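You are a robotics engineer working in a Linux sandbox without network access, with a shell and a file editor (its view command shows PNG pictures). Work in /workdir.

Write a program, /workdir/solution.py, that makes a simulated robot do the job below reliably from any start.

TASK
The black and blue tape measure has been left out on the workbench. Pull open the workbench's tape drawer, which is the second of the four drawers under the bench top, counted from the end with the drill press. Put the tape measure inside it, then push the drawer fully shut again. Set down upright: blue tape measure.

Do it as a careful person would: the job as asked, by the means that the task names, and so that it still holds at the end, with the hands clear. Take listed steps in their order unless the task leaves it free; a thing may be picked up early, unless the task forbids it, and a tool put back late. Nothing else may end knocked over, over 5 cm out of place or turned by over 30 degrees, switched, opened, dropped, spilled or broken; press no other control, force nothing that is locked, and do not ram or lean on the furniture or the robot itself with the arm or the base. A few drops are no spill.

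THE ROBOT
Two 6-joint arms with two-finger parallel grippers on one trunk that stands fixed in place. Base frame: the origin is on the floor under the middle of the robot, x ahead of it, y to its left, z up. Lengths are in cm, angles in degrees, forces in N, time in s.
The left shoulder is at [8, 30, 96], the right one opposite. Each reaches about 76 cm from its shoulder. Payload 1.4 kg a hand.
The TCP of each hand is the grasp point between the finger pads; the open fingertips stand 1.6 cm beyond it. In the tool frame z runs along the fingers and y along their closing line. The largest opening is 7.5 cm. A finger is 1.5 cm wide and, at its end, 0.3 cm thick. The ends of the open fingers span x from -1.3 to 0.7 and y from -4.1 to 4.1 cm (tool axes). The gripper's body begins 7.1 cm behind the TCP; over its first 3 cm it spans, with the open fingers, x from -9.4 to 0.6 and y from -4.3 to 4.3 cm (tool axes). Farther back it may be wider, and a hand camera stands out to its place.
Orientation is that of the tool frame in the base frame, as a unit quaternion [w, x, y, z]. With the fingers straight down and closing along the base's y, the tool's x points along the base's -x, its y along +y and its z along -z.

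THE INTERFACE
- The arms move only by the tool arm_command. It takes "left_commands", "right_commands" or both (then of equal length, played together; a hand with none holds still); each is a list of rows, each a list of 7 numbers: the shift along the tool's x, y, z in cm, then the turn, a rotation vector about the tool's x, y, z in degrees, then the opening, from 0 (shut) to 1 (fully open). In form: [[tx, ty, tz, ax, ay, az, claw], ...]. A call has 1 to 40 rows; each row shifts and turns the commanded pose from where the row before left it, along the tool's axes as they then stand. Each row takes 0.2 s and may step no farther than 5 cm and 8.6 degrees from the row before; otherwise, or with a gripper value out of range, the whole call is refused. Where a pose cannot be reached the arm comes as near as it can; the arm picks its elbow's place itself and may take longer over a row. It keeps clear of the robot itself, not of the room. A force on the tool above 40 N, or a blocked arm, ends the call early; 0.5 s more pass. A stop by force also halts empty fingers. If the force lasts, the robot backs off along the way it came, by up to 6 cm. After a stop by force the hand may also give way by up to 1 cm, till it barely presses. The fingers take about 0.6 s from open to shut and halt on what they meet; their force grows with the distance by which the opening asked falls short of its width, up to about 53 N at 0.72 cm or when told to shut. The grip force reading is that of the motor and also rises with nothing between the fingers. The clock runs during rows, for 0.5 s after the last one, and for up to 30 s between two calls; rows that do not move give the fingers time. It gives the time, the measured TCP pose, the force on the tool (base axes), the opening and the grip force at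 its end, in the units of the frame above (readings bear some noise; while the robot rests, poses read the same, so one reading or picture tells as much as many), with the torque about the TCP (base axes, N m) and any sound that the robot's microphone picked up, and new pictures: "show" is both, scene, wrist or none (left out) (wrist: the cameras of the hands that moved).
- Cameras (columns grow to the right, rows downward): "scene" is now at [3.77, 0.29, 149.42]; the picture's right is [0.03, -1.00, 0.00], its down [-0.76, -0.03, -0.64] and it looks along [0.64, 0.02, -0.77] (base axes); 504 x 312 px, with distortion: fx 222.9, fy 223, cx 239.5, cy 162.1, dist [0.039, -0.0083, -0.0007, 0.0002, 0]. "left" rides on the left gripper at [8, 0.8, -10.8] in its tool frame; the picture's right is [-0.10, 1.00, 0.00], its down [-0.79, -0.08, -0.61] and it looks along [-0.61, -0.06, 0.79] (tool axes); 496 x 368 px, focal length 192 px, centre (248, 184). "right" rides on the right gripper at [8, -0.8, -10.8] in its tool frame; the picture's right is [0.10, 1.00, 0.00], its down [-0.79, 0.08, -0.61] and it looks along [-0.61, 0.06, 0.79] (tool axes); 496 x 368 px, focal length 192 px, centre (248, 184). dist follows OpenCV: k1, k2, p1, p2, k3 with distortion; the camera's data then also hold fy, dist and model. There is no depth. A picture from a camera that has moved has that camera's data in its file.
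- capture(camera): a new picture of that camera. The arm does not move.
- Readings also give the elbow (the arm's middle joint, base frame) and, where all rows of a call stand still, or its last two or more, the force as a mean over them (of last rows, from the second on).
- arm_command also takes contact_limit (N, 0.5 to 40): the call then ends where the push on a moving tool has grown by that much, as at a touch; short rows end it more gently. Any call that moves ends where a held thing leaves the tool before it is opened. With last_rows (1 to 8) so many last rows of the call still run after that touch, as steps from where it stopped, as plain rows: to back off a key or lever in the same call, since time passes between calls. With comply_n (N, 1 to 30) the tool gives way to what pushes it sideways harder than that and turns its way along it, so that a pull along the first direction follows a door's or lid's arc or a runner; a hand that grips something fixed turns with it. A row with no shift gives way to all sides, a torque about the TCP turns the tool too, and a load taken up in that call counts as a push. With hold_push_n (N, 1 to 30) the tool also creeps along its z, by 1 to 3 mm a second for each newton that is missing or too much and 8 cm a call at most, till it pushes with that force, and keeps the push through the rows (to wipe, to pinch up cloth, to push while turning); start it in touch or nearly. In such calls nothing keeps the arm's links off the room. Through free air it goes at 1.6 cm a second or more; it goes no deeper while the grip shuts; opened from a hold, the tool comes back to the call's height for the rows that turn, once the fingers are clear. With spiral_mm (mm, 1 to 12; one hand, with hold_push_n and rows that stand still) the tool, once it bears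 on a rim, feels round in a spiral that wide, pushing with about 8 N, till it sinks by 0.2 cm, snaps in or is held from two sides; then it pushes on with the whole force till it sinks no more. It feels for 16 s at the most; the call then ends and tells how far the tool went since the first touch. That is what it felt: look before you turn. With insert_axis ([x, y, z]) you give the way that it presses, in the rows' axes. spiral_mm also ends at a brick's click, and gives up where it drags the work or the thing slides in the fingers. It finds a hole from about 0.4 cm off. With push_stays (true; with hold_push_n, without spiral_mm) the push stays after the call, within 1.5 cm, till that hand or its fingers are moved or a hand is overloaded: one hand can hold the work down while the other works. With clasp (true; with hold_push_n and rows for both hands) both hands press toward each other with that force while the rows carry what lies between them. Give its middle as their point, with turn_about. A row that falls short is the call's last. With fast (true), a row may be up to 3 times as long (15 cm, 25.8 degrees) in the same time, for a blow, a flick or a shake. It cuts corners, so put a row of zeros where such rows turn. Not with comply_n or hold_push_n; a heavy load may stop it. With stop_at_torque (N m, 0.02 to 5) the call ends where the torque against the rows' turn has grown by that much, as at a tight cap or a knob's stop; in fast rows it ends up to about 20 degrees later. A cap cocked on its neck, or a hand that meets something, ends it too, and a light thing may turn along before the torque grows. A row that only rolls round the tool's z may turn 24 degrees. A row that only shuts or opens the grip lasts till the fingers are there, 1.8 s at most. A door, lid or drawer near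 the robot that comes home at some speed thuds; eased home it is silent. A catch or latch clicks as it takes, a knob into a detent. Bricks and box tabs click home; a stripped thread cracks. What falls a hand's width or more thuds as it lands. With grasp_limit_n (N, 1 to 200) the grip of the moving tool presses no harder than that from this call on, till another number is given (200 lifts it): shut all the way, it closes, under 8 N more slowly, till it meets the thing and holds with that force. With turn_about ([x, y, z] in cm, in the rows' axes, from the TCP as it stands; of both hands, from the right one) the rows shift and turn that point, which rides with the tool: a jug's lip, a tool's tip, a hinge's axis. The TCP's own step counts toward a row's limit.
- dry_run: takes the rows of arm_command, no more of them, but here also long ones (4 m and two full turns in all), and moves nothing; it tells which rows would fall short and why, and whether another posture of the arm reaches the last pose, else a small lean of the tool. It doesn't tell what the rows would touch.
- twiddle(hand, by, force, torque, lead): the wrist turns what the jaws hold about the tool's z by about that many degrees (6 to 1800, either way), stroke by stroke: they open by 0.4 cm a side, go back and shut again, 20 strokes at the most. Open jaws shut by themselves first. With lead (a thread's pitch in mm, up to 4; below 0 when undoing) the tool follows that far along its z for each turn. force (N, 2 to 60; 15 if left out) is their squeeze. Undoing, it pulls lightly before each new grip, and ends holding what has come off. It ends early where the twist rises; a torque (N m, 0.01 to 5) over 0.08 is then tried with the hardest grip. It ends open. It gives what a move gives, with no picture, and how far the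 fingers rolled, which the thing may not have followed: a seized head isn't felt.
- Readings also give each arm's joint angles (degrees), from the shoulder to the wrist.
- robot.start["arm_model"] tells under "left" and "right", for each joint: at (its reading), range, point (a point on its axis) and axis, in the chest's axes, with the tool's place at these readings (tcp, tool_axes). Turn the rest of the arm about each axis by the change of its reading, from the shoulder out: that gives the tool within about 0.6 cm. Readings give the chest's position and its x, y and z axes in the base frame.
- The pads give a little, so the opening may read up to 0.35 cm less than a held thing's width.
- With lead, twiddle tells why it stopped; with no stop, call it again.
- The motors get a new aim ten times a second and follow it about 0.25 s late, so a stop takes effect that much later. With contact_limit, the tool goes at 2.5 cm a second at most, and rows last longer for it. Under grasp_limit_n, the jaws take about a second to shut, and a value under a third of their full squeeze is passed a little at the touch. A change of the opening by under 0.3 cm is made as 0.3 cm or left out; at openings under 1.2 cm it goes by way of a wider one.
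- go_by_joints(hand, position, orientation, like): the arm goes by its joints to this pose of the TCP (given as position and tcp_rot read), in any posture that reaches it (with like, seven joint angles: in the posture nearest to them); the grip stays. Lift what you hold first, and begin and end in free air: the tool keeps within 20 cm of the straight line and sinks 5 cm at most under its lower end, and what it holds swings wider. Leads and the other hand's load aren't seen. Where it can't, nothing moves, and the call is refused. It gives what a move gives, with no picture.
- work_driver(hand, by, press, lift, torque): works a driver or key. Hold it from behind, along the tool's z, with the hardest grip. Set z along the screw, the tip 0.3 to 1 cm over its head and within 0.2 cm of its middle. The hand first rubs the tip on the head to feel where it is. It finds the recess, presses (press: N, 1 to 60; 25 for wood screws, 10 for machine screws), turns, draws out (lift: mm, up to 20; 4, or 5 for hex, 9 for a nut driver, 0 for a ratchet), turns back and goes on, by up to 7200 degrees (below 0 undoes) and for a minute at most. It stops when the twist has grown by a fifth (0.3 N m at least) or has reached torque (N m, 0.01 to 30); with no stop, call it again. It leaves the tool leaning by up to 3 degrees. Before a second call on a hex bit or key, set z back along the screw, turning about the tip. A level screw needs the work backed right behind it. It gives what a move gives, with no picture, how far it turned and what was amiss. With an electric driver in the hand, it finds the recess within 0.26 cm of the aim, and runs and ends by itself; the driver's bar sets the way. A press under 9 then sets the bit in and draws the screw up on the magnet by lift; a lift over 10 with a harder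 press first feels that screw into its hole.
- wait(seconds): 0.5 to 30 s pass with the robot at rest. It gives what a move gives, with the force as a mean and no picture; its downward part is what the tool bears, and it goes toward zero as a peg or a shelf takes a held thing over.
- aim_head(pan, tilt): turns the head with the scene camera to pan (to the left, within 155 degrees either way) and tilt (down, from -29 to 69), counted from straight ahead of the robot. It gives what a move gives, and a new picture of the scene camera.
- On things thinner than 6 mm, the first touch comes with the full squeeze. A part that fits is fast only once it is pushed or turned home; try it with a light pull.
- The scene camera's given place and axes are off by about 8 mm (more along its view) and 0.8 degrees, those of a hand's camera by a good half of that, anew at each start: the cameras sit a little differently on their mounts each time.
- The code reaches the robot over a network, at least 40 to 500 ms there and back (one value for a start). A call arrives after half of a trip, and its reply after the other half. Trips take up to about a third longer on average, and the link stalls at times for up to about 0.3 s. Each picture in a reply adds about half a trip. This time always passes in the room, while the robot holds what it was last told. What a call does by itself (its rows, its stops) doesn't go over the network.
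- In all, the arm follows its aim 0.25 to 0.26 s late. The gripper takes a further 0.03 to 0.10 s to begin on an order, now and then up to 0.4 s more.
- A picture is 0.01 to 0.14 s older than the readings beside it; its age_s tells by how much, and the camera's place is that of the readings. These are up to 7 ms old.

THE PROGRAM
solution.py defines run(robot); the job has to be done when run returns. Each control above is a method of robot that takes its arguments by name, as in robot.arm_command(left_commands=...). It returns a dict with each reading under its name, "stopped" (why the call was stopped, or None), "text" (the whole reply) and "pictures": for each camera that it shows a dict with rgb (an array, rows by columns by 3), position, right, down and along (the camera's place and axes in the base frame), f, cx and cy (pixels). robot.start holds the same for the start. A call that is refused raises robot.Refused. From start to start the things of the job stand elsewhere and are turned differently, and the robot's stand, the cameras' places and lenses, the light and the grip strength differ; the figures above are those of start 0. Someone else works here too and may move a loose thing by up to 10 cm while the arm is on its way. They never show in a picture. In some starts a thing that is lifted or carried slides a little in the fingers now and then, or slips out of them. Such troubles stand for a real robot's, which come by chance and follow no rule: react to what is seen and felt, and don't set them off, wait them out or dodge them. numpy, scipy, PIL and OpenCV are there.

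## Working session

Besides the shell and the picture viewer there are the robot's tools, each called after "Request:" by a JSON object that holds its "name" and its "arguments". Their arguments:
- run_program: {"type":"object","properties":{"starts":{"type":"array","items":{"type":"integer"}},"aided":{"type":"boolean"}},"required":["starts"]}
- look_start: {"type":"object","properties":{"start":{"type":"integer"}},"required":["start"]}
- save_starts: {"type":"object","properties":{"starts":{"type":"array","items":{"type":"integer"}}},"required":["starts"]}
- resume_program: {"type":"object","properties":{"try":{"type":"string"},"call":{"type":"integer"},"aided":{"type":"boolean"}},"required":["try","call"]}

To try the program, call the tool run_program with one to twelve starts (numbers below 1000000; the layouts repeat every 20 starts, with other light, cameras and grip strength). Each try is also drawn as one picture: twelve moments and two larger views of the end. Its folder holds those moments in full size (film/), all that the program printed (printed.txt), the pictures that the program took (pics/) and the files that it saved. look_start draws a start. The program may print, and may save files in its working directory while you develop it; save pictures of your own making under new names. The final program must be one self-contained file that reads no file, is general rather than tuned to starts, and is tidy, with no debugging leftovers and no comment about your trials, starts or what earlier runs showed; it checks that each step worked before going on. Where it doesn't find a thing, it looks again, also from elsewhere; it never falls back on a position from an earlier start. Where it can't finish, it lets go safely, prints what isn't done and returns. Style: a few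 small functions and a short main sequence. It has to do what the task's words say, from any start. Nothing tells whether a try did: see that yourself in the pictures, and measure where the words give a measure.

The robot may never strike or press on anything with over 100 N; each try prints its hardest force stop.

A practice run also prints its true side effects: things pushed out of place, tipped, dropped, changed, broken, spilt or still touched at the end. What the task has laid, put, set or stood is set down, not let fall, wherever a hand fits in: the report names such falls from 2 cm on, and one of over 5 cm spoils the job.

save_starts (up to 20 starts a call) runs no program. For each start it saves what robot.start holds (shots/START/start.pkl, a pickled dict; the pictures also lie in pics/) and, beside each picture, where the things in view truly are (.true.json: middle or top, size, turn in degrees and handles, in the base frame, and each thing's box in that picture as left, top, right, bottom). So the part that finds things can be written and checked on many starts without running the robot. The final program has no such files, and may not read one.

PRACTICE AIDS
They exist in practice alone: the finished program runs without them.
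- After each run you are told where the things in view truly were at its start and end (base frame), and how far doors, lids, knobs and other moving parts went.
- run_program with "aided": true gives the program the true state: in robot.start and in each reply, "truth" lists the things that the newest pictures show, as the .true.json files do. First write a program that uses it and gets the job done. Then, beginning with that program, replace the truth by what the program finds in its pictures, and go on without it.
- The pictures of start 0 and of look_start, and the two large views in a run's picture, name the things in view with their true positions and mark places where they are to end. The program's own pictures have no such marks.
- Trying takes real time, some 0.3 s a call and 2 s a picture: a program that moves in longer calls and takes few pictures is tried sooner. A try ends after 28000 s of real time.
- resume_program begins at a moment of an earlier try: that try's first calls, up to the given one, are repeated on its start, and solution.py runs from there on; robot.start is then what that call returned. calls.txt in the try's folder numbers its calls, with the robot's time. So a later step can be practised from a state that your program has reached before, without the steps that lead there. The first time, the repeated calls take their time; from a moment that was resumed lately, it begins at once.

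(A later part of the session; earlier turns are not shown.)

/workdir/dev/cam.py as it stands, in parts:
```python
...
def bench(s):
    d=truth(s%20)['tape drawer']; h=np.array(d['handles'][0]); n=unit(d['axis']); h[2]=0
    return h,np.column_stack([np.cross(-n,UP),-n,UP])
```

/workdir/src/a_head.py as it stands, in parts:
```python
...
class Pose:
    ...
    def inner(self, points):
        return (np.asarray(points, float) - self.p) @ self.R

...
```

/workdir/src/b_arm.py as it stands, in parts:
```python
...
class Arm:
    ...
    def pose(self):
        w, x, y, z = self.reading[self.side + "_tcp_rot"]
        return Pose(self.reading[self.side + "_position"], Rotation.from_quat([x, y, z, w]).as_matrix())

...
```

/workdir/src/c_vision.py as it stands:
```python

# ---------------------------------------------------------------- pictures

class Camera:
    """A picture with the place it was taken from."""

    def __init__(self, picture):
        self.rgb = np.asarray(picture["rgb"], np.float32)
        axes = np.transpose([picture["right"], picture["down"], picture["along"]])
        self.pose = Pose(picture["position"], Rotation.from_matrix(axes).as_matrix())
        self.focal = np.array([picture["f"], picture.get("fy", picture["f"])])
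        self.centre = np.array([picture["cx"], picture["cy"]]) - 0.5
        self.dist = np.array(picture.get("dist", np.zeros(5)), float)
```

```bash
cd /workdir && cat src/d_plan.py src/e_job.py dev/aided.py
```

```text
# ---------------------------------------------------------------- planning

Plan = namedtuple("Plan", "score arm pick grip goal")


def plan_handle(arms, room):
    """The arm, the tool pose on the shut drawer's handle, and how far to pull."""
    bench = room.bench
    corners = bench.outer([[-FRONT_HALF, FRONT_D, 0], [FRONT_HALF, FRONT_D, 0]])
    farthest = min(PULL, (corners[:, 0].min() - CHEST[0, 1] - 3.5) / max(bench.R[0, 1], 0.1))
    pulls = np.linspace(0, farthest, 29)
    tilt, roll = grid(np.arange(25, 61, 5), [-90, 90]).reshape(-1, 2).T
    holds = bench @ Pose([0, 0, HANDLE_Z], leaning(90.0, tilt) @ yawed(roll))
    along = holds[:, None].shifted(-pulls[:, None] * bench.R[:, 1])
    options = []
    for arm in arms:
        free = np.ones(along.p.shape[:2], bool)
        for poses in (along, along.shifted(-3.0 * bench.R[:, 1]), along.backed(BACK_OFF)):
            centres, radii = arm.balls(poses, HANDLE_GAP)
            free &= (arm.ease(poses) > 3.0) & ((box_distance(centres, CHEST) - radii).min(axis=-1) > 1.5)
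        count = np.cumprod(free, axis=1).sum(axis=1)
        score = count + 0.1 * tilt + 0.2 * np.minimum(arm.ease(along).min(axis=1), 15.0)
        options += [(score[i], arm, holds[i], pulls[count[i] - 1]) for i in np.flatnonzero(count > 15)]
    if not options:
        raise Trouble("the drawer's handle is out of reach")
    return max(options, key=lambda option: option[0])[1:]


def tape_grips():
    """Grips across the flat sides, in the tape measure's frame.

    Gives the tool pose once the fingers have shut, slightly askew poses to come in
    with (shutting squares the tape measure up), and a drawback for each of those.
    """
    heading, tilt, height = grid([0, 180], np.arange(-28, 66, 4), [0.6, 1.6]).reshape(-1, 3).T
    held = Pose(np.column_stack([0 * height - 0.3, 0 * height, height]), leaning(heading, tilt))
    skews = grid([-8, -4, 0, 4, 8], [0], [-12, 0, 12]).reshape(-1, 3)
    askew = Pose(held.p[:, None], turn(skews) @ held.R[:, None])
    drawback = 0.02 * np.abs(tilt - 24) + 0.04 * np.maximum(tilt - 44, 0) + 0.4 * height
    return held, askew, drawback[:, None] + np.abs(skews) @ [0.06, 0, 0.05]


def way_in(arm, tool):
    """The poses from which the hand looks before it takes the tape measure: far, then near."""
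    return arm.eased(tool.backed(11.0), 30.0), arm.eased(tool.backed(5.0), 12.0)


def rate_picks(arm, room, tools, ground):
    """How well the arm can come in to each tool pose and lift from it; -99 where it cannot."""
    far, near = way_in(arm, tools)
    lifted = arm.eased(tools.shifted(2.5 * UP), 6.0, 2.0)
    ease = np.min([arm.ease(pose) + slack for pose, slack in ((tools, 0), (far, 4), (near, 4), (lifted, 4))], axis=0)
    balls = hand_balls(TAPE_GAP)
    clear = (tools.outer(balls[:, :3])[..., 2] - balls[:, 3]).min(axis=-1) - ground
    usable = (ease > 4.0) & (clear > 1.0)
    for pose in (tools, near, far):
        clear[usable] = np.minimum(clear[usable], room.clearance(arm, pose[usable], TAPE_GAP))
    return np.where(usable, 0.1 * np.minimum(ease, 18.0) + np.clip(clear, -1.0, 2.2), -99.0)


def standing(room, u, d, z):
    """Upright poses of the tape measure over a grid of the bench frame, at all headings."""
    spots = grid(u, d, np.arange(-180, 180, 15)).reshape(-1, 3)
    places = np.column_stack([spots[:, :2], np.full(len(spots), z + TAPE_HALF[2])])
    return room.bench @ Pose(places, yawed(spots[:, 2]))


def tape_clearance(room, tapes, solid=True):
    balls = tapes.outer([[x, 0, 1.0] for x in (-2, 0, 2)])
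    return room.distance(balls, solid).min(axis=-1) - 2.0


def carry_way(arm, room, grip, tape, goal):
    """Tool poses that lead low over bench and drawer to above the goal, or None."""
    for lift in (2.5, 6.5):
        level = TOP_Z + TAPE_HALF[2] + lift
        start, end = (pose.shifted((level - pose.p[2]) * UP) for pose in (tape, goal))
        way = between(start, end, np.linspace(0, 1, 9))
        u, d, z = room.bench.inner(way.p).T
        u = np.where(d < EDGE_D + 3, np.clip(u, 3 - INNER_HALF, INNER_HALF - 3), u)
        way = Pose(room.bench.outer(np.column_stack([u, d, z])), way.R)
        tools = arm.eased(way @ grip, 10.0, 2.5)
        low_clear = room.distance(way.p[2:] - TAPE_HALF[2] * UP, solid=False).min()
        if arm.ease(tools).min() > 4.0 and (lift > 3 or low_clear > 3.5):
            return tools
    return None


def plan_set_down(arm, room, grip, tape, goals, worth):
    """The best of the goals that the arm can bring the tape measure to with this grip."""
    tools = goals @ grip
    ease = arm.ease(tools)
    usable = np.flatnonzero((ease > 4.0) & (worth > -50))
    if not len(usable):
        return None
    clear = room.clearance(arm, tools[usable], TAPE_GAP - 0.6)
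    twist = np.abs(wrapped(bearing(goals.R[usable, :, 0]) - bearing(tape.R[:, 0])))
    score = worth[usable] + np.minimum(clear, 4.5) + 0.08 * np.minimum(ease[usable], 15.0) - 0.005 * twist
    order = np.argsort(-score)
    for index in order[clear[order] > 1.5][:40:3]:
        if carry_way(arm, room, grip, tape, goals[usable[index]]):
            return Plan(score[index], arm, None, grip, goals[usable[index]])
    return None


def drawer_goals(room):
    goals = standing(room, np.arange(-16, 17, 2.0), np.arange(INNER_D + 5 - room.pulled, -2, 2.0), FLOOR_Z)
    clear = tape_clearance(room, goals)
    return goals, np.where(clear > 2.0, np.minimum(clear, 4.5), -99.0)


def bench_goals(room, arm, tape):
    """Free spots of the bench top from which the arm can take the tape measure steeply."""
    goals = standing(room, np.arange(-30, 31, 3.0), np.arange(EDGE_D + 6, 25, 3.0), TOP_Z)
    clear = tape_clearance(room, goals, solid=False)
    regrip = goals @ Pose([0, 0, 0], leaning(np.array([[0.0], [180.0]]), 32.0))
    ease = arm.ease(regrip).max(axis=0)
    worth = np.minimum(clear, 5.0) + 0.1 * np.minimum(ease, 15.0) - 0.08 * np.linalg.norm(goals.p - tape.p, axis=1)
    return goals, np.where((clear > 2.5) & (ease > 8.0), worth, -99.0)


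def plan_move(arms, room, tape):
    """A grip and a goal in the drawer or, failing that, at a handier spot on the bench."""
    held, askew, drawback = tape_grips()
    ground = tape.p[2] - TAPE_HALF[2]
    ratings = [(arm, rate_picks(arm, room, tape @ askew, ground) - drawback) for arm in arms]
    for choose in (lambda arm: drawer_goals(room), lambda arm: bench_goals(room, arm, tape)):
        plans = []
        for arm, table in ratings:
            rating, skew = table.max(axis=1), table.argmax(axis=1)
            best = [i for i in np.argsort(-rating)[:14] if rating[i] > -50]
            goals = choose(arm) if best else None
            for i in best:
                squared = tape @ askew[i, skew[i]] @ held[i].inverse()
                plan = plan_set_down(arm, room, held[i], squared, *goals)
                if plan:
                    plans.append(plan._replace(score=plan.score + 2 * rating[i], pick=askew[i, skew[i]]))
        if plans:
            return max(plans, key=lambda plan: plan.score)
    raise Trouble("the tape measure cannot be reached")


# ---------------------------------------------------------------- the drawer

def take_handle(arm, room, hold):
    """Close the hand on the drawer's handle, which is expected at `hold`."""
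    arm.gap = HANDLE_GAP
    arm.travel(hold.backed(12.0 if room.pulled < 5 else BACK_OFF), room)
    for distance in (5.0, -0.2):
        hold = Pose(see_handle(arm, hold.p, room), hold.R)
        arm.go(hold.backed(distance), pace=1.5, within=0.4)
    arm.grip(0.0)
    if not 0.6 < arm.opening < 1.6:
        raise Trouble("the hand missed the handle")


def leave_handle(arm, room):
    arm.grip(HANDLE_GAP)
    arm.go(arm.pose.backed(BACK_OFF), pace=2.0)


def slide(arm, direction, distance, home=False):
    """Move the held drawer by that far, or on until it is home; gives how far it went."""
    start, along = arm.pose.p, direction @ arm.pose.R
    sent = moved = drag = 0.0
    while home or moved < distance - 0.8:
        near = home and distance - moved < 2.0
        step = 0.6 if near else min(distance - moved - 1.2 * home, 7.0)
        rows = int(step / (1.2 if step > 3 else 0.4)) + 1
        free = arm.send([[*(along * step / rows), 0, 0, 0]] * rows + [np.zeros(6)] * 3)
        sent, gain = sent + step, dot(arm.pose.p - start, direction) - moved
        moved, push = moved + gain, -dot(arm.force, direction)
        print("slide", round(sent, 2), round(moved, 2), arm.force, push.round(1), arm.opening)
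        if not free:
            return moved
        drag = drag if near else push
        if arm.opening < 0.5 or sent - moved > 9.0 or (near and gain < 0.2 and push > drag + 4.0):
            break
    arm.send([[*(along * -0.2 * (sent - moved)), 0, 0, 0]] * 3)
    print("relaxed", dot(arm.pose.p - start, direction), arm.force)
    return dot(arm.pose.p - start, direction)


def open_drawer(arms, room):
    arm, hold, pull = plan_handle(arms, room)
    take_handle(arm, room, hold)
    room.pulled = slide(arm, -room.bench.R[:, 1], pull)
    hold = Pose(arm.pose.p, hold.R)
    leave_handle(arm, room)
    arm.travel(arm.rest, room)
    return arm, hold


def shut_drawer(arm, room, hold):
    take_handle(arm, room, hold)
    room.pulled -= slide(arm, room.bench.R[:, 1], room.pulled, home=True)
    leave_handle(arm, room)
    see_handle(arm, room.bench.outer([0, 0, HANDLE_Z]), room)
    arm.travel(arm.rest, room)


# ---------------------------------------------------------------- the tape measure

def take_tape(arms, room, tape):
    plan = plan_move(arms, room, tape)
    arm = plan.arm
    print("plan", arm.side, rotvec(plan.pick.R), room.bench.inner(plan.goal.p))
    arm.gap = TAPE_GAP
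    arm.travel(way_in(arm, tape @ plan.pick)[0], room)
    tape = see_tape(arm, room, tape)
    arm.go(way_in(arm, tape @ plan.pick)[1], pace=2.0, within=0.5)
    tape = see_tape(arm, room, tape)
    arm.go(tape @ plan.pick, pace=1.0, within=0.5)
    tape = see_tape(arm, room, tape)
    arm.grip(0.0)
    print("held", arm.opening)
    return plan, tape


def set_down(arm, tool):
    arm.go(tool.shifted(7.0 * UP), pace=2.5)
    arm.go(tool.shifted(1.8 * UP), pace=1.5)
    see_held(arm)
    top, sent, stalls = arm.pose.p[2], 0.0, 0
    while stalls < 2 and sent < 7.0:
        before = arm.pose.p[2]
        arm.nudge(-0.8 * UP, pace=0.4)
        sent += 0.8
        print("down", (arm.pose.p - tool.p).round(2), arm.force, arm.opening)
        stalls = stalls + 1 if before - arm.pose.p[2] < 0.25 else 0
    arm.nudge(0.6 * (sent - (top - arm.pose.p[2])) * UP)
    print("eased", (arm.pose.p - tool.p).round(2), arm.force)


def stow_tape(robot, arms, room):
    tape = survey(robot, room)
    plan, tape = take_tape(arms, room, tape)
    arm = plan.arm
    way = carry_way(arm, room, plan.grip, arm.pose @ plan.grip.inverse(), plan.goal)
    arm.go(way[0].shifted(0.8 * UP), pace=1.0, within=1.0)
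    see_held(arm)
    arm.follow(way[1:], pace=2.0)
    print("carried", arm.opening)
    set_down(arm, plan.goal @ plan.grip)
    arm.grip(TAPE_GAP - 0.6)
    see_tape(arm, room, plan.goal)
    arm.go(arm.eased(arm.pose.shifted(8.0 * UP), 5.0), pace=1.5)
    see_tape(arm, room, plan.goal)
    arm.go(arm.eased(arm.pose.shifted(12.0 * UP), 20.0))
    arm.travel(arm.rest, room)
    survey(robot, room)


# ---------------------------------------------------------------- the job

def run(robot):
    arms = [Arm(robot, side) for side in ("left", "right")]
    for arm in arms:
        arm.follow([arm.eased(arm.pose.shifted(13.0 * UP), 20.0), arm.rest])
    room = Room(find_bench(robot))
    arm, hold = open_drawer(arms, room)
    stow_tape(robot, arms, room)
    shut_drawer(arm, room, hold)

# ---- development wrapper: true state in place of the pictures
import pickle
LOG=[]; TRUE={}; RNG=np.random.default_rng()
def note(tag,reply,cam,arm=None,**k):
    for t in reply.get('truth',[]): TRUE[t['name'] if t['name']!='pine block' else 'pine%.0f'%t['centre'][0]]=t
    LOG.append(dict(tag=tag,pic=reply['pictures'][cam],cam=cam,truth=reply.get('truth'),tool=None if arm is None else (arm.pose.p.copy(),arm.pose.R.copy()),gap=None if arm is None else arm.opening,**k))
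def true_tape():
    t=TRUE['tape measure']; print('   true tape',t['centre'],t['yaw'],t['tilt']); return Pose(t['centre'],yawed(t['yaw']))
def find_bench(robot):
    for t in robot.start['truth']: TRUE[t['name']]=t
    for pan in (-50,0,50): note('sweep',robot.aim_head(pan=pan,tilt=48),'scene')
    d=TRUE['tape drawer']; h=np.array(d['handles'][0]); h[2]=0
    note('aim',robot.aim_head(pan=float(bearing(h)),tilt=52),'scene')
    return Pose(h+[*RNG.normal(0,0.6,2),0],yawed(bearing(np.array(d['axis']))+90+RNG.normal(0,0.6)))
def see_handle(arm,p,room):
    note('handle',arm.robot.capture(camera=arm.side),arm.side,arm); return np.array(TRUE['tape drawer']['handles'][0])
def see_tape(arm,room,tape):
    note('tape',arm.robot.capture(camera=arm.side),arm.side,arm); return true_tape()
def see_held(arm):
    note('held',arm.robot.capture(camera=arm.side),arm.side,arm); true_tape(); print('   tool',arm.pose.p)
def survey(robot,room):
    note('survey',robot.capture(camera='scene'),'scene',pulled=room.pulled); pts=[]
    for n,t in TRUE.items():
        if n.startswith('pine') or n in('duct tape','insulating tape','sanding block'):
            'tape' in n and print(n,room.bench.inner(t['centre']).round(1)+[0,room.pulled,0],end='; ')
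            g=grid(np.linspace(-.5,.5,12)*t['size'][0],np.linspace(-.5,.5,12)*t['size'][1],[t['size'][2]/2]).reshape(-1,3)
            pts.append(room.bench.inner(Pose(t['centre'],yawed(t['yaw'])).outer(g)))
    for u,d,r in ((-12,17.4,6.5),(2,15.4,3.5)):
        g=grid(np.arange(-r,r+.1,.7),np.arange(-r,r+.1,.7)).reshape(-1,2); g=g[np.hypot(*g.T)<r]+[u,d-room.pulled]; pts.append(np.column_stack([g,np.full(len(g),80.4)]))
    pts=np.vstack(pts); room.clutter={k:v for k,v in dict(a=pts[pts[:,2]>88],b=pts[pts[:,2]<88]).items() if len(v)}
    return true_tape()
_run=run
def run(robot):
    np.set_printoptions(suppress=True,precision=2)
    try: _run(robot)
    finally: pickle.dump(dict(log=LOG,start={k:v for k,v in robot.start.items() if k!='pictures'}),open('log.pkl','wb'))
```

Request:
{"name": "run_program", "arguments": {"starts": [4,13,0,2,3,5], "aided": true}}

```text
start 4: the program ran to its end; ended at 130 s after 78 calls; force stops 0; side effects: none; picture: runs/009_start4/film.png
truly, at the start (base frame, cm): tape drawer middle [77.4, 4.3, 77.7], slid to 0.0 (shut 0.0, open 33.0); tape measure middle [64.4, -7.9, 93.3], turned -138.0 degrees; pine block middle [65.5, -27.0, 91.9], turned -90.0 degrees; sanding block middle [63.1, 43.0, 91.5], turned -180.0 degrees; pine block middle [72.5, -27.0, 91.9], turned -90.0 degrees; pine block middle [79.5, -27.0, 91.9], turned -90.0 degrees; rag drawer middle [77.4, -43.2, 77.7], slid to 0.0 (shut 0.0, open 33.0); rechargeable battery middle [65.5, 62.0, 90.7], turned -180.0 degrees
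truly, at the end (base frame, cm): tape drawer middle [77.4, 4.3, 77.7], slid to 0.0 (shut 0.0, open 33.0); sanding block middle [63.1, 43.0, 91.5], turned -180.0 degrees; pine block middle [65.5, -27.0, 91.9], turned -90.0 degrees
truly, parts that move: tape drawer slides from 0 (shut) to 330 (open) mm: 0 at the start, 0 to 269.6 on the way, 0 at the end; rag drawer slides from 0 (shut) to 330 (open) mm: 0 at the start, 0 to 0 on the way, 0 at the end; ultrasonic bath timer knob turns from 0 (shut) to 270 (open) degrees: 0 at the start, 0 to 0 on the way, 0 at the end; chuck guard turns from 0 (shut) to 100 (open) degrees: 100 at the start, 100 to 100 on the way, 100 at the end; ultrasonic bath power button slides from 0 (shut) to 2 (open) mm: -0 at the start, -0 to -0 on the way, -0 at the end
slide 7.0 3.75 [14.62 -2.45  0.13] 14.6 0.99
slide 14.0 11.05 [12.5  -0.19  0.11] 12.5 0.99
slide 21.0 18.1 [11.94  0.14  0.2 ] 11.9 0.99
slide 28.0 25.25 [11.22  0.59  0.23] 11.2 0.97
slide 29.75 26.95 [11.69  0.07  0.12] 11.7 0.97
relaxed 26.870580696483398 [0.8 0.1 0.3]
duct tape [-11.6   16.67  77.8 ];    true tape [64.4, -7.9, 93.3] -138.0 1
plan right [-161.78    0.     78.91] [10.   -5.47 78.75]
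   true tape [64.4, -7.9, 93.3] -138.0 1
   true tape [64.4, -7.9, 93.3] -138.0 1
   true tape [64.4, -7.9, 93.3] -138.0 1
held 3.19
   true tape [64.7, -8.2, 96.3] -140.0 1
   tool [65.04 -7.53 97.31]
carried 3.19
   true tape [50.4, -5.9, 80.5] -152.0 2
   tool [50.76 -5.08 81.26]
down [0.44 0.22 1.09] [ 0.2   0.11 -0.11] 3.19
down [0.4  0.26 0.26] [-0.69 -0.23 -0.29] 3.19
down [0.76 0.46 0.17] [-2.99 -1.35  2.29] 3.19
down [1.17 0.7  0.16] [-4.11 -1.96  4.7 ] 3.17
eased [1.21 0.68 0.23] [-0.75 -0.34 -1.4 ]
   true tape [51.3, -5.4, 78.7] -151.0 1
   true tape [51.3, -5.4, 78.7] -151.0 1
duct tape [-11.6   16.67  77.8 ]; insulating tape [ 2.3  14.77 76.3 ];    true tape [51.3, -5.4, 78.7] -151.0 1
slide 7.0 3.84 [-11.3    0.72   8.89] 11.3 0.97
slide 14.0 10.79 [-12.48   1.65   9.95] 12.5 0.97
slide 21.0 17.35 [-13.98   1.51   9.05] 14.0 0.97
slide 28.0 24.12 [-16.31   2.55   7.78] 16.3 0.97
slide 29.55 25.64 [-16.23   2.56   7.13] 16.2 0.97
slide 30.15 26.08 [-16.2   2.1   7. ] 16.2 0.97
slide 30.75 26.62 [-15.49   1.71   7.15] 15.5 0.97
slide 31.35 27.03 [-17.78   2.53   7.33] 17.8 0.97
slide 31.95 27.12 [-19.35   3.29   8.24] 19.4 0.99
slide 32.55 27.25 [-18.7    1.71   9.66] 18.7 0.99
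slide 33.15 27.47 [-7.62 -6.57  9.3 ] 7.6 0.99
slide 33.75 27.45 [-10.95  -4.44   9.65] 10.9 0.99
slide 34.35 27.57 [-8.1 -7.2 10.6] 8.1 0.99
slide 34.95 27.52 [-15.8  -1.4  10.1] 15.8 0.99
slide 35.55 27.78 [-13.92  -3.4   14.89] 13.9 0.99
slide 36.15 26.65 [-14.5  -2.6  10.9] 14.5 0.99
relaxed 29.245556279716006 [ 0.8 -3.2  2.3]

start 13: the program ran to its end; ended at 137 s after 68 calls; force stops 1, the hardest at 40 N; side effects: none; picture: runs/009_start13/film.png
truly, at the start (base frame, cm): tape drawer middle [73.0, 29.5, 77.7], slid to 0.0 (shut 0.0, open 33.0); tape measure middle [69.0, 12.6, 93.3], turned 124.0 degrees; sanding block middle [41.7, 46.7, 91.5], turned -135.0 degrees; wrench drawer middle [39.4, 63.1, 77.7], slid to 0.0 (shut 0.0, open 33.0)
truly, at the end (base frame, cm): tape drawer middle [72.9, 29.5, 77.7], slid to 0.0 (shut 0.0, open 33.0); tape measure middle [82.0, 20.1, 78.7], turned 121.0 degrees; sanding block middle [41.7, 46.7, 91.5], turned -135.0 degrees; rechargeable battery middle [23.7, 61.9, 90.7], turned -135.0 degrees; rechargeable battery middle [19.4, 66.1, 90.7], turned -135.0 degrees; charger switch middle [31.9, 74.7, 94.3], turned to -0.0 degrees (shut 0.0, open 50.0); wrench drawer middle [39.4, 63.1, 77.7], slid to 0.0 (shut 0.0, open 33.0)
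truly, parts that move: tape drawer slides from 0 (shut) to 330 (open) mm: 0 at the start, 0 to 275.4 on the way, 0 at the end; wrench drawer slides from 0 (shut) to 330 (open) mm: 0 at the start, 0 to 0 on the way, 0 at the end; charger switch turns from 0 (shut) to 50 (open) degrees: -0 at the start, -0 to -0 on the way, -0 at the end; ultrasonic bath timer knob turns from 0 (shut) to 270 (open) degrees: 0 at the start, 0 to 0 on the way, 0 at the end; ultrasonic bath power button slides from 0 (shut) to 2 (open) mm: -0 at the start, -0 to -0 on the way, -0 at the end; rag drawer slides from 0 (shut) to 330 (open) mm: 0 at the start, 0 to 0 on the way, 0 at the end
slide 7.0 5.79 [14.02 12.2  -7.44] 18.5 0.9
slide 14.0 12.87 [11.95 12.79 -8.48] 17.5 0.9
slide 21.0 19.82 [ 11.12  13.19 -10.47] 17.2 0.9
slide 28.0 27.11 [ 7.66 15.35 -9.37] 16.3 0.9
slide 28.89 28.0 [  8.45  15.53 -10.23] 17.0 0.9
relaxed 27.783818652252428 [ 6.2 11.2 -7.7]
duct tape [-11.8   16.88  77.8 ];    true tape [69.0, 12.6, 93.3] 124.0 1
plan left [147.46  10.02 -78.41] [12.   -6.38 78.75]
   true tape [69.0, 12.6, 93.3] 124.0 1
   true tape [69.0, 12.6, 93.3] 124.0 1
   true tape [69.0, 12.6, 93.3] 124.0 1
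held 3.24
   true tape [68.5, 12.6, 95.5] 138.0 7
   tool [68.94 12.42 97.71]
carried 3.24
   true tape [61.6, 1.2, 80.1] 122.0 3
   tool [62.1   1.01 82.43]
down [ 0.34 -0.37  1.43] [-3.09  1.58 -0.36] 3.24
down [ 0.42 -0.4   0.78] [-3.46  2.02  0.02] 3.24
down [ 0.78 -0.6   0.72] [-0.01  0.64  0.66] 3.24
down [ 1.1  -0.84  0.6 ] [-5.07  2.54  2.43] 3.24
eased [ 1.1  -0.85  0.65] [-1.88  1.21 -1.72]
   true tape [62.5, 0.6, 78.7] 121.0 1
   true tape [62.5, 0.6, 78.7] 121.0 1
duct tape [-11.8   16.88  77.8 ]; insulating tape [ 2.2  14.78 76.3 ];    true tape [62.5, 0.6, 78.7] 121.0 1
slide 7.0 5.73 [-12.52 -13.61  11.98] 18.5 0.9
slide 14.0 12.87 [-12.86 -13.28  11.69] 18.5 0.9
slide 21.0 20.01 [-15.01 -14.49  10.68] 20.9 0.9
slide 27.57 26.63 [-15.06 -14.95   9.53] 21.2 0.9
slide 28.17 27.27 [-15.48 -15.     9.54] 21.5 0.9
slide 28.77 27.78 [-17.5  -16.8   10.83] 24.2 0.9
right arm stopped: stopped in row 4 (right hand): the force on the tool passed its limit at 40 N (the readings are from after the stop); the commanded pose is now the measured one
slide 29.37 27.73 [-27.27 -24.41  16.39] 36.5 0.9

start 0: the program ran to its end; ended at 139 s after 66 calls; force stops 0; side effects: none; picture: runs/009_start0/film.png
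truly, at the start (base frame, cm): tape drawer middle [71.9, -23.5, 77.7], slid to 0.0 (shut 0.0, open 33.0); tape measure middle [51.4, -29.0, 93.3], turned -180.0 degrees; pine block middle [41.4, -37.1, 91.9], turned -135.0 degrees; pine block middle [46.3, -42.1, 91.9], turned -135.0 degrees; pine block middle [51.3, -47.0, 91.9], turned -135.0 degrees; rag drawer middle [38.3, -57.0, 77.7], slid to 0.0 (shut 0.0, open 33.0)
truly, at the end (base frame, cm): tape drawer middle [71.9, -23.5, 77.7], slid to -0.0 (shut 0.0, open 33.0); pine block middle [41.4, -37.1, 91.9], turned -135.0 degrees; pine block middle [46.3, -42.1, 91.9], turned -135.0 degrees; chuck guard middle [36.1, -61.5, 117.5], turned to 100.0 degrees (shut 0.0, open 100.0); pine block middle [51.3, -47.0, 91.9], turned -135.0 degrees; rag drawer middle [38.3, -57.0, 77.7], slid to 0.0 (shut 0.0, open 33.0); drill chuck middle [39.2, -73.2, 116.1], turned to 0.0 degrees (shut 0.0, open 360.0); drill quill middle [39.2, -73.2, 120.9], slid to -0.0 (shut 0.0, open 5.5)
truly, parts that move: tape drawer slides from 0 (shut) to 330 (open) mm: 0 at the start, 0 to 269.8 on the way, -0 at the end; rag drawer slides from 0 (shut) to 330 (open) mm: 0 at the start, 0 to 0 on the way, 0 at the end; chuck guard turns from 0 (shut) to 100 (open) degrees: 100 at the start, 100 to 100 on the way, 100 at the end; drill switch turns from 0 (shut) to 50 (open) degrees: -0 at the start, -0 to -0 on the way, -0 at the end; drill chuck turns from 0 (shut) to 360 (open) degrees: 0 at the start, 0 to 0 on the way, 0 at the end; drill quill slides from 0 (shut) to 55 (open) mm: -0 at the start, -0 to -0 on the way, -0 at the end; drill speed dial turns from 0 (shut) to 120 (open) degrees: -0 at the start, -0 to -0 on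 the way, -0 at the end; ultrasonic bath timer knob turns from 0 (shut) to 270 (open) degrees: 0 at the start, 0 to 0 on the way, 0 at the end
slide 7.0 5.95 [ 8.54 -6.9  -0.3 ] 10.9 0.98
slide 14.0 12.94 [ 6.3  -7.15 -0.43] 9.5 0.98
slide 21.0 20.03 [ 5.14 -7.84 -1.34] 9.2 0.98
slide 28.0 27.25 [ 3.39 -8.07  0.2 ] 8.1 0.98
relaxed 27.223926596027827 [-0.4 -4.7 -0.1]
   true tape [51.4, -29.0, 93.3] -180.0 1
plan right [-177.27    0.     31.26] [12.   -7.82 78.75]
   true tape [51.4, -29.0, 93.3] -180.0 1
   true tape [51.4, -29.0, 93.3] -180.0 1
   true tape [51.4, -29.0, 93.3] -180.0 1
held 3.16
   true tape [51.4, -29.0, 95.9] -176.0 2
   tool [ 51.78 -28.8   96.68]
carried 3.16
   true tape [42.3, -10.5, 80.3] 168.0 3
   tool [ 42.6  -10.17  81.22]
down [0.18 0.11 1.13] [ 0.08 -0.1  -1.05] 3.16
down [0.22 0.13 0.34] [0.33 0.3  0.18] 3.16
down [0.22 0.13 0.3 ] [-0.31 -0.12  4.9 ] 3.16
down [0.23 0.15 0.25] [-1.26 -0.78  8.22] 3.16
eased [0.25 0.12 0.31] [0.59 0.3  2.4 ]
   true tape [42.4, -10.5, 78.7] 169.0 1
   true tape [42.4, -10.5, 78.7] 169.0 1
insulating tape [ 2.3  15.82 76.3 ]; duct tape [-11.7   17.72  77.8 ];    true tape [42.4, -10.5, 78.7] 169.0 1
slide 7.0 6.38 [-6.99  7.13  6.14] 10.0 0.98
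slide 14.0 13.41 [-7.21  7.12  5.28] 10.1 0.98
slide 21.0 20.4 [-8.42  7.93  5.58] 11.6 0.98
slide 26.62 26.01 [-9.49  8.73  5.44] 12.9 0.98
slide 27.22 26.69 [-8.72  8.36  4.83] 12.1 0.98
slide 27.82 27.18 [-11.96  10.13   6.08] 15.6 0.98
slide 28.42 27.22 [-18.74  16.24  10.49] 24.7 0.98
relaxed 27.172965109518962 [-3.2  5.   4.6]

start 2: the program ran to its end; ended at 123 s after 67 calls; force stops 0; side effects: none; picture: runs/009_start2/film.png
truly, at the start (base frame, cm): tape drawer middle [75.4, -27.0, 77.7], slid to 0.0 (shut 0.0, open 33.0); tape measure middle [49.9, -30.3, 93.3], turned 23.0 degrees; pine block middle [44.9, -40.7, 91.9], turned -135.0 degrees; pine block middle [49.9, -45.6, 91.9], turned -135.0 degrees; pine block middle [54.8, -50.6, 91.9], turned -135.0 degrees; rag drawer middle [41.8, -60.6, 77.7], slid to 0.0 (shut 0.0, open 33.0)
truly, at the end (base frame, cm): tape drawer middle [75.4, -27.0, 77.7], slid to 0.05 (shut 0.0, open 33.0); pine block middle [44.9, -40.7, 91.9], turned -135.0 degrees; pine block middle [49.9, -45.6, 91.9], turned -135.0 degrees; chuck guard middle [39.6, -65.1, 117.5], turned to 100.0 degrees (shut 0.0, open 100.0); pine block middle [54.8, -50.6, 91.9], turned -135.0 degrees; rag drawer middle [41.8, -60.6, 77.7], slid to 0.0 (shut 0.0, open 33.0); drill chuck middle [42.8, -76.7, 116.1], turned to 0.0 degrees (shut 0.0, open 360.0); drill quill middle [42.8, -76.7, 120.9], slid to -0.0 (shut 0.0, open 5.5)
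truly, parts that move: tape drawer slides from 0 (shut) to 330 (open) mm: 0 at the start, 0 to 271.5 on the way, 0.5 at the end; rag drawer slides from 0 (shut) to 330 (open) mm: 0 at the start, 0 to 0 on the way, 0 at the end; chuck guard turns from 0 (shut) to 100 (open) degrees: 100 at the start, 100 to 100 on the way, 100 at the end; drill switch turns from 0 (shut) to 50 (open) degrees: -0 at the start, -0 to -0 on the way, -0 at the end; drill chuck turns from 0 (shut) to 360 (open) degrees: 0 at the start, 0 to 0 on the way, 0 at the end; drill quill slides from 0 (shut) to 55 (open) mm: -0 at the start, -0 to -0 on the way, -0 at the end; ultrasonic bath timer knob turns from 0 (shut) to 270 (open) degrees: 0 at the start, 0 to 0 on the way, 0 at the end; ultrasonic bath power button slides from 0 (shut) to 2 (open) mm: -0 at the start, -0 to -0 on the way, -0 at the end
slide 7.0 6.01 [10.34 -7.85 -0.2 ] 12.8 0.9
slide 14.0 12.95 [ 8.18 -8.22 -0.66] 11.6 0.9
slide 21.0 19.95 [ 6.62 -8.71 -0.41] 10.9 0.9
slide 28.0 27.27 [ 5.47 -8.76 -0.86] 10.1 0.9
relaxed 27.269447309137334 [ 2.1 -6.7 -0.9]
   true tape [49.9, -30.3, 93.3] 23.0 1
plan right [  0. 168.   0.] [12.   -7.87 78.75]
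   true tape [49.9, -30.3, 93.3] 23.0 1
   true tape [49.9, -30.3, 93.3] 23.0 1
   true tape [49.9, -30.3, 93.3] 23.0 1
held 3.2
   true tape [49.5, -30.2, 96.2] 23.0 1
   tool [ 48.75 -30.46  97.  ]
carried 3.18
   true tape [46.8, -15.0, 80.6] -46.0 4
   tool [ 46.26 -13.54  81.3 ]
down [0.29 0.15 1.14] [-0.3   0.53 -0.9 ] 3.18
down [0.38 0.18 0.43] [-0.38  0.   -0.4 ] 3.18
down [0.37 0.18 0.23] [-0.92 -0.35  2.72] 3.18
down [0.37 0.18 0.12] [0.68 0.65 6.  ] 3.18
eased [0.37 0.24 0.19] [-2.   -1.08  2.31]
   true tape [46.7, -15.1, 78.7] -48.0 1
   true tape [46.7, -15.1, 78.7] -48.0 1
insulating tape [ 2.6  15.17 76.3 ]; duct tape [-11.5   16.97  77.8 ];    true tape [46.7, -15.1, 78.7] -48.0 1
slide 7.0 6.26 [-8.59  8.21  8.34] 11.9 0.94
slide 14.0 13.2 [-8.74  8.45  7.69] 12.2 0.92
slide 21.0 20.34 [-11.01   9.1    7.41] 14.2 0.92
slide 26.73 26.33 [-11.22  10.36   6.42] 15.3 0.94
slide 27.33 26.89 [-11.44  10.     6.07] 15.1 0.94
slide 27.93 27.29 [-16.17  13.5    9.  ] 21.0 0.92
slide 28.53 27.35 [-19.47  16.87  11.18] 25.7 0.92
relaxed 27.34451969954735 [1.  3.8 4.9]

start 3: the program ran to its end; ended at 117 s after 66 calls; force stops 0; side effects: none; picture: runs/009_start3/film.png
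truly, at the start (base frame, cm): tape drawer middle [68.4, -27.0, 77.7], slid to 0.0 (shut 0.0, open 33.0); tape measure middle [52.7, -26.5, 93.3], turned 176.0 degrees; pine block middle [37.8, -40.7, 91.9], turned -135.0 degrees; pine block middle [42.8, -45.6, 91.9], turned -135.0 degrees; pine block middle [47.7, -50.6, 91.9], turned -135.0 degrees; rag drawer middle [34.8, -60.6, 77.7], slid to 0.0 (shut 0.0, open 33.0)
truly, at the end (base frame, cm): tape drawer middle [68.4, -27.0, 77.7], slid to -0.0 (shut 0.0, open 33.0); pine block middle [37.8, -40.7, 91.9], turned -135.0 degrees; pine block middle [42.8, -45.6, 91.9], turned -135.0 degrees; pine block middle [47.7, -50.6, 91.9], turned -135.0 degrees; chuck guard middle [32.6, -65.1, 117.5], turned to 100.0 degrees (shut 0.0, open 100.0); rag drawer middle [34.8, -60.6, 77.7], slid to 0.0 (shut 0.0, open 33.0); drill chuck middle [35.7, -76.7, 116.1], turned to 0.0 degrees (shut 0.0, open 360.0); drill quill middle [35.7, -76.7, 120.9], slid to -0.0 (shut 0.0, open 5.5)
truly, parts that move: tape drawer slides from 0 (shut) to 330 (open) mm: 0 at the start, 0 to 267.4 on the way, -0 at the end; rag drawer slides from 0 (shut) to 330 (open) mm: 0 at the start, 0 to 0 on the way, 0 at the end; chuck guard turns from 0 (shut) to 100 (open) degrees: 100 at the start, 100 to 100 on the way, 100 at the end; drill chuck turns from 0 (shut) to 360 (open) degrees: 0 at the start, 0 to 0 on the way, 0 at the end; drill switch turns from 0 (shut) to 50 (open) degrees: -0 at the start, -0 to -0 on the way, -0 at the end; drill quill slides from 0 (shut) to 55 (open) mm: -0 at the start, -0 to -0 on the way, -0 at the end; ultrasonic bath timer knob turns from 0 (shut) to 270 (open) degrees: 0 at the start, 0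 to 0 on the way, 0 at the end; ultrasonic bath power button slides from 0 (shut) to 2 (open) mm: -0 at the start, -0 to -0 on the way, -0 at the end
slide 7.0 5.13 [ 11.99 -11.05  -3.3 ] 16.3 0.94
slide 14.0 12.39 [  9.01 -10.68  -4.  ] 13.9 0.94
slide 21.0 19.73 [  8.86 -11.4   -6.25] 14.3 0.94
slide 28.0 26.89 [  6.96 -12.78  -5.76] 14.0 0.94
relaxed 26.8697167569425 [ 0.7 -6.6 -1.1]
   true tape [52.7, -26.5, 93.3] 176.0 1
plan right [-178.25    0.     25.05] [12.   -7.47 78.75]
   true tape [52.7, -26.5, 93.3] 176.0 1
   true tape [52.7, -26.5, 93.3] 176.0 1
   true tape [52.7, -26.5, 93.3] 176.0 1
held 3.18
   true tape [51.9, -26.3, 94.7] 178.0 1
   tool [ 52.67 -26.53  96.73]
carried 3.18
   true tape [38.5, -12.5, 79.1] 137.0 4
   tool [ 39.45 -13.85  81.14]
down [0.06 0.05 1.7 ] [-1.44 -0.91  4.37] 3.18
down [0.06 0.04 1.68] [-0.77  0.65  9.56] 3.18
eased [0.06 0.05 1.7 ] [-1.32 -0.15  3.55]
   true tape [38.7, -12.3, 78.7] 137.0 1
   true tape [38.7, -12.3, 78.7] 137.0 1
insulating tape [ 2.9  15.67 76.3 ]; duct tape [-11.2   17.47  77.8 ];    true tape [38.7, -12.3, 78.7] 137.0 1
slide 7.0 5.71 [-9.63 10.85  9.56] 14.5 0.98
slide 14.0 12.56 [-10.45  11.87   8.85] 15.8 0.98
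slide 21.0 19.36 [-11.52  12.29   8.01] 16.8 0.98
slide 27.31 25.58 [-12.4   13.89   7.46] 18.6 0.98
slide 27.91 26.22 [-13.26  13.74   7.45] 19.1 0.98
slide 28.51 26.73 [-12.87  13.71   7.04] 18.8 0.98
slide 29.11 26.95 [-15.52  15.5    9.11] 21.9 0.98
slide 29.71 26.97 [-17.05  17.47  10.57] 24.4 0.98
relaxed 26.938707442582718 [0.1 3.1 6.8]

start 5: the program ran to its end; ended at 132 s after 66 calls; force stops 0; side effects: none; picture: runs/009_start5/film.png
truly, at the start (base frame, cm): tape drawer middle [75.4, -27.0, 77.7], slid to 0.0 (shut 0.0, open 33.0); tape measure middle [52.4, -30.9, 93.3], turned 26.0 degrees; pine block middle [44.9, -40.7, 91.9], turned -135.0 degrees; pine block middle [49.9, -45.6, 91.9], turned -135.0 degrees; pine block middle [54.8, -50.6, 91.9], turned -135.0 degrees; rag drawer middle [41.8, -60.6, 77.7], slid to 0.0 (shut 0.0, open 33.0)
truly, at the end (base frame, cm): tape drawer middle [75.4, -27.0, 77.7], slid to 0.03 (shut 0.0, open 33.0); pine block middle [44.9, -40.7, 91.9], turned -135.0 degrees; pine block middle [49.9, -45.6, 91.9], turned -135.0 degrees; chuck guard middle [39.6, -65.1, 117.5], turned to 100.0 degrees (shut 0.0, open 100.0); pine block middle [54.8, -50.6, 91.9], turned -135.0 degrees; rag drawer middle [41.8, -60.6, 77.7], slid to 0.0 (shut 0.0, open 33.0); drill chuck middle [42.8, -76.7, 116.1], turned to 0.0 degrees (shut 0.0, open 360.0); drill quill middle [42.8, -76.7, 120.9], slid to -0.0 (shut 0.0, open 5.5)
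truly, parts that move: tape drawer slides from 0 (shut) to 330 (open) mm: 0 at the start, 0 to 274.6 on the way, 0.3 at the end; rag drawer slides from 0 (shut) to 330 (open) mm: 0 at the start, 0 to 0 on the way, 0 at the end; chuck guard turns from 0 (shut) to 100 (open) degrees: 100 at the start, 100 to 100 on the way, 100 at the end; drill switch turns from 0 (shut) to 50 (open) degrees: -0 at the start, -0 to -0 on the way, -0 at the end; drill chuck turns from 0 (shut) to 360 (open) degrees: 0 at the start, 0 to 0 on the way, 0 at the end; drill quill slides from 0 (shut) to 55 (open) mm: -0 at the start, -0 to -0 on the way, -0 at the end; ultrasonic bath timer knob turns from 0 (shut) to 270 (open) degrees: 0 at the start, 0 to 0 on the way, 0 at the end; ultrasonic bath power button slides from 0 (shut) to 2 (open) mm: -0 at the start, -0 to -0 on the way, -0 at the end
slide 7.0 6.27 [10.81 -8.18 -0.62] 13.4 0.84
slide 14.0 13.24 [ 9.92 -8.42 -1.  ] 13.0 0.84
slide 21.0 20.41 [ 8.63 -8.65 -2.82] 12.2 0.84
slide 28.0 27.65 [ 7.27 -8.88 -3.28] 11.4 0.84
relaxed 27.64526712630356 [ 4.6 -8.3 -1.5]
   true tape [52.4, -30.9, 93.3] 26.0 1
plan right [  0. 164.   0.] [12.   -8.25 78.75]
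   true tape [52.4, -30.9, 93.3] 26.0 1
   true tape [52.4, -30.9, 93.3] 26.0 1
   true tape [52.4, -30.9, 93.3] 26.0 1
held 3.18
   true tape [52.0, -31.0, 97.0] 26.0 2
   tool [ 51.77 -31.01  97.48]
carried 3.18
   true tape [44.9, -13.5, 80.4] -16.0 2
   tool [ 44.65 -13.67  81.27]
down [0.19 0.19 1.17] [ 0.05 -0.28 -0.52] 3.18
down [0.29 0.21 0.41] [0.96 0.61 0.42] 3.18
down [0.3  0.2  0.38] [-0.65  0.09  4.61] 3.18
down [0.31 0.21 0.36] [-1.13  0.45  8.49] 3.18
eased [0.3  0.23 0.39] [0.76 0.18 3.6 ]
   true tape [44.9, -13.5, 78.7] -16.0 1
   true tape [44.9, -13.5, 78.7] -16.0 1
insulating tape [ 1.5  15.95 76.3 ]; duct tape [-12.5   18.05  77.8 ];    true tape [44.9, -13.5, 78.7] -16.0 1
slide 7.0 6.22 [-9.44  8.    9.39] 12.3 0.87
slide 14.0 13.29 [-10.52   8.21   9.42] 13.3 0.87
slide 21.0 20.31 [-11.66   8.98   9.08] 14.6 0.87
slide 27.13 26.6 [-13.62  10.27   8.46] 16.9 0.87
slide 27.73 27.19 [-13.14   9.96   7.94] 16.3 0.87
slide 28.33 27.66 [-16.23  12.     9.46] 20.0 0.87
slide 28.93 27.74 [-19.78  15.35  12.16] 24.9 0.87
relaxed 27.730326065361908 [-1.   4.7  7. ]
```

View /workdir/runs/009_start4/film.png

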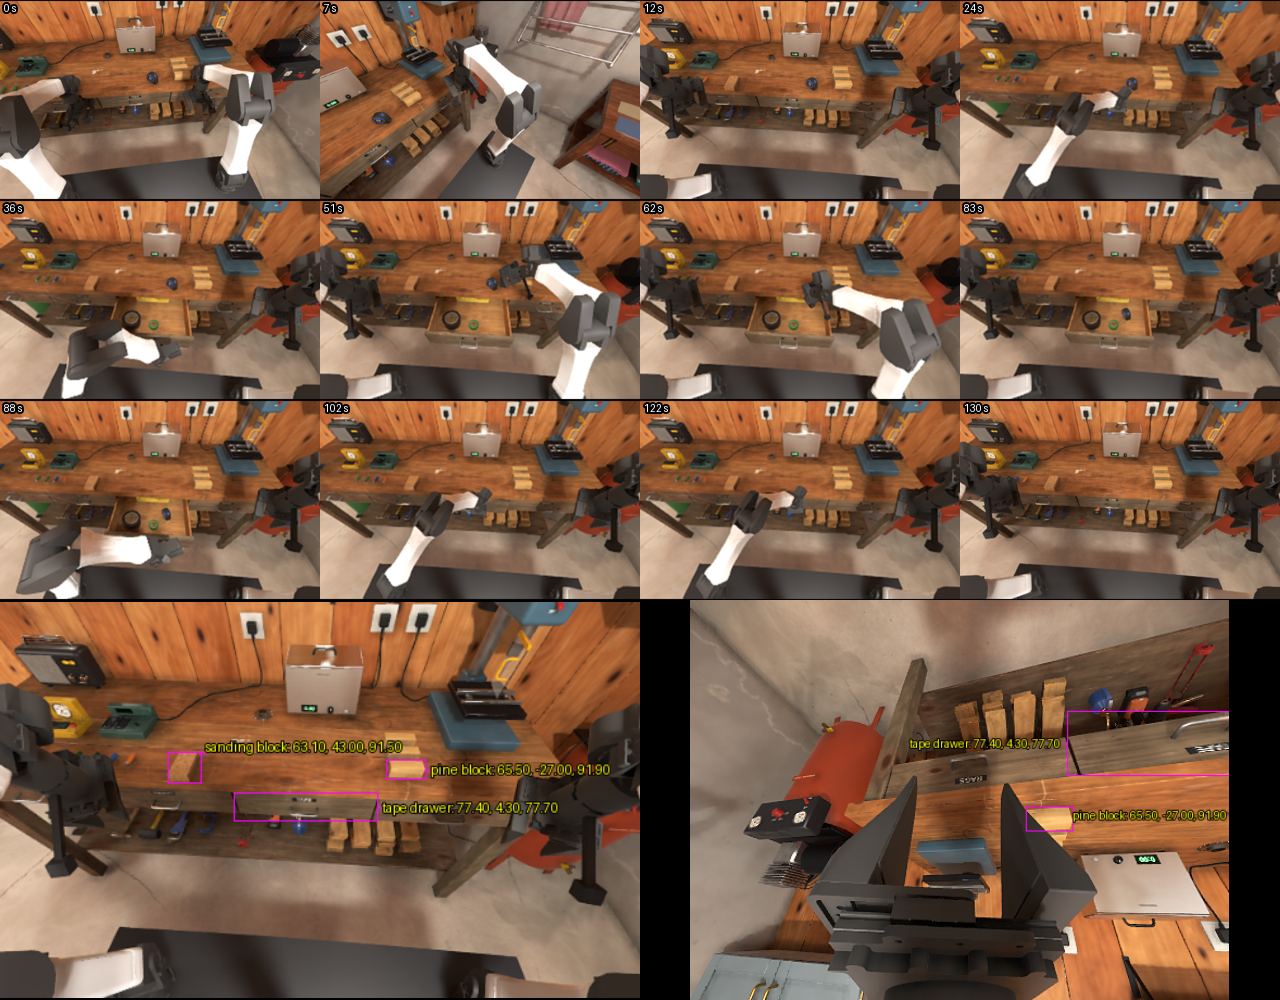

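```bash
cd /workdir && cat dev/cam.py dev/mont.py dev/t5.py; ls runs/009_start4 runs/009_start4/pics; tail -25 runs/009_start4/calls.txt | cut -c1-220
```

```text
import numpy as np,cv2,json
from kin import *
class Cam:
    def __init__(s,d):
        s.rgb=np.asarray(d['rgb']); s.p=np.array(d['position'],float)
        s.R=Rot.from_matrix(np.array([d['right'],d['down'],d['along']],float).T).as_matrix()
        s.f=np.array([d['f'],d.get('fy',d['f'])]); s.c=np.array([d['cx'],d['cy']]); s.k=np.array(d.get('dist',np.zeros(5)),float)
    def proj(s,P):
        q=(np.asarray(P,float)-s.p)@s.R; z=np.maximum(q[...,2],1e-3); x,y=q[...,0]/z,q[...,1]/z
        k1,k2,p1,p2,k3=s.k; r=np.minimum(x*x+y*y,3.0); g=1+r*(k1+r*(k2+r*k3))
        return np.stack([x*g+2*p1*x*y+p2*(r+2*x*x),y*g+p1*(r+2*y*y)+2*p2*x*y],-1)*s.f+s.c
    def samp(s,P,img=None):
        uv=(s.proj(P)-0.5).astype(np.float32)
        return cv2.remap(s.rgb if img is None else img,uv[...,0],uv[...,1],cv2.INTER_CUBIC)
def load(f):
    d=json.load(open(f.replace('.png','.json'))); d['rgb']=cv2.imread(f)[:,:,::-1].copy(); return d
def bench(s):
    d=truth(s%20)['tape drawer']; h=np.array(d['handles'][0]); n=unit(d['axis']); h[2]=0
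    return h,np.column_stack([np.cross(-n,UP),-n,UP])
import sys,cv2,numpy as np,os
out,cols,sc=sys.argv[1],int(sys.argv[2]),float(sys.argv[3]); ims=[]
for f in sys.argv[4:]:
    im=cv2.imread(f)
    if ('_left' in f or '_right' in f) and os.environ.get('FLIP','1')=='1': im=im[::-1,::-1].copy()
    im=cv2.resize(im,None,fx=sc,fy=sc,interpolation=cv2.INTER_CUBIC if sc>1 else cv2.INTER_AREA)
    lab='/'.join([p for p in f.split('/') if p not in('runs','pics','film','viz')])[-30:]
    cv2.putText(im,lab,(3,12),0,0.42,(0,255,0),1); ims.append(im)
H=max(i.shape[0] for i in ims);W=max(i.shape[1] for i in ims)
ims=[cv2.copyMakeBorder(i,0,H-i.shape[0],0,W-i.shape[1],0) for i in ims]
while len(ims)%cols: ims.append(ims[0]*0)
cv2.imwrite(out,np.vstack([np.hstack(ims[i:i+cols]) for i in range(0,len(ims),cols)]))
import pickle,numpy as np,time
exec(open('src/a_head.py').read()+open('src/b_arm.py').read()+open('src/d_plan.py').read())
import sys; sys.path.insert(0,'dev'); import kin,cam
class Rb: pass
def disc(u,d,r,z):
    g=grid(np.arange(-r,r+.1,.7),np.arange(-r,r+.1,.7)).reshape(-1,2); g=g[np.hypot(*g.T)<r]+[u,d]; return np.column_stack([g,np.full(len(g),z)])
def rect(u0,u1,d0,d1,z): return grid(np.arange(u0,u1,.7),np.arange(d0,d1,.7),[z]).reshape(-1,3)
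def setup(s):
    r=Rb(); r.start=pickle.load(open(f'shots/{s}/start.pkl','rb')); arms=[Arm(r,x) for x in('left','right')]
    room=Room(Pose(*cam.bench(s))); arm,hold,pull=plan_handle(arms,room); room.pulled=pull
    room.clutter={'d':np.vstack([disc(-12,17.4-pull,6.5,80.4),disc(2,15.4-pull,3.5,80.4)]),'b':np.vstack([rect(26.3,37,8.5,28,94),rect(-40,-28,6,20,94)])}
    t=kin.truth(s)['tape measure']; return arms,room,arm,hold,pull,Pose(t['centre'],yawed(t['yaw']))
def descr(p,room,tape):
    tool=tape@p.grip; g=p.goal
    return f"{p.arm.side} tilt {np.degrees(np.arctan2(tool.R[2,0]*-1,-tool.R[2,2])):.0f} head {bearing(tool.R[:,1])-90:.0f} h {p.grip.p[2]} ease {p.arm.ease(tape@p.pick):.0f} -> {room.bench.inner(g.p).round(0)} hd {wrapped(bearing((g@p.grip).R[:,1])-90):.0f} clear {room.clearance(p.arm,g@p.grip,6):.1f} skew {rotvec(p.pick.R@p.grip.R.T).round(0)+0}"
if __name__=='__main__':
  for s in range(20):
    arms,room,arm,hold,pull,tape=setup(s); t0=time.time()
    try:
        p=plan_move(arms,room,tape); d=descr(p,room,tape)
        if p.goal.p[2]>90: t2=p.goal; d+='\n      then '+descr(plan_move(arms,room,t2),room,t2)
    except Trouble as e: d=str(e)
    print(s,arm.side,'%.0f %+.0f %.1f'%(np.degrees(np.arccos(-hold.R[2,2])),hold.R[:,0]@room.bench.R[:,0],pull),room.bench.inner(tape.p)[:2].round(0),d,'%.1fs'%(time.time()-t0))
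runs/009_start4:
calls.txt
film
film.png
log.pkl
pics
printed.txt
solution.py

runs/009_start4/pics:
000_left.json
000_left.png
000_right.json
000_right.png
000_scene.json
000_scene.png
004_scene.json
004_scene.png
005_scene.json
005_scene.png
006_scene.json
006_scene.png
007_scene.json
007_scene.png
010_left.json
010_left.png
013_left.json
013_left.png
030_scene.json
030_scene.png
033_right.json
033_right.png
035_right.json
035_right.png
037_right.json
037_right.png
043_right.json
043_right.png
048_right.json
048_right.png
057_right.json
057_right.png
059_right.json
059_right.png
063_scene.json
063_scene.png
066_left.json
066_left.png
068_left.json
068_left.png
095_left.json
095_left.png
54 89.7 s arm_command
55 89.7 s capture
56 91.1 s arm_command
57 92.5 s arm_command
58 94.8 s arm_command
59 97.2 s arm_command
60 99.6 s arm_command
61 101.9 s arm_command
62 103.9 s arm_command
63 105.5 s arm_command
64 107.0 s arm_command
65 108.6 s arm_command
66 110.1 s arm_command
67 111.7 s arm_command
68 113.2 s arm_command
69 114.8 s arm_command
70 115.6 s arm_command
71 116.5 s arm_command
72 118.1 s arm_command
73 118.8 s arm_command
74 120.0 s arm_command
75 121.8 s arm_command
76 123.1 s arm_command
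77 123.2 s capture
78 129.8 s arm_command
```

```bash
cd /workdir && sed -i '/print("slide"/d;/print("relaxed"/d;/print("down"/d;/print("eased"/d;/print("carried"/d;/print("held"/d' src/e_job.py && python - <<'E'
s=open('dev/aided.py').read()
s=s.replace("print('   true tape',t['centre'],t['yaw'],t['tilt']); ","print('T',*t['centre'],t['yaw'],t['tilt'],end=' | '); ")
s=s.replace("print('   tool',arm.pose.p)","print('tool',arm.pose.p.round(1))")
s=s.replace("            'tape' in n and print(n,room.bench.inner(t['centre']).round(1)+[0,room.pulled,0],end='; ')\n","")
open('dev/aided.py','w').write(s)
E
cat src/a_head.py src/b_arm.py src/c_vision.py src/d_plan.py src/e_job.py dev/aided.py > solution.py
```

```text
(no output)
```

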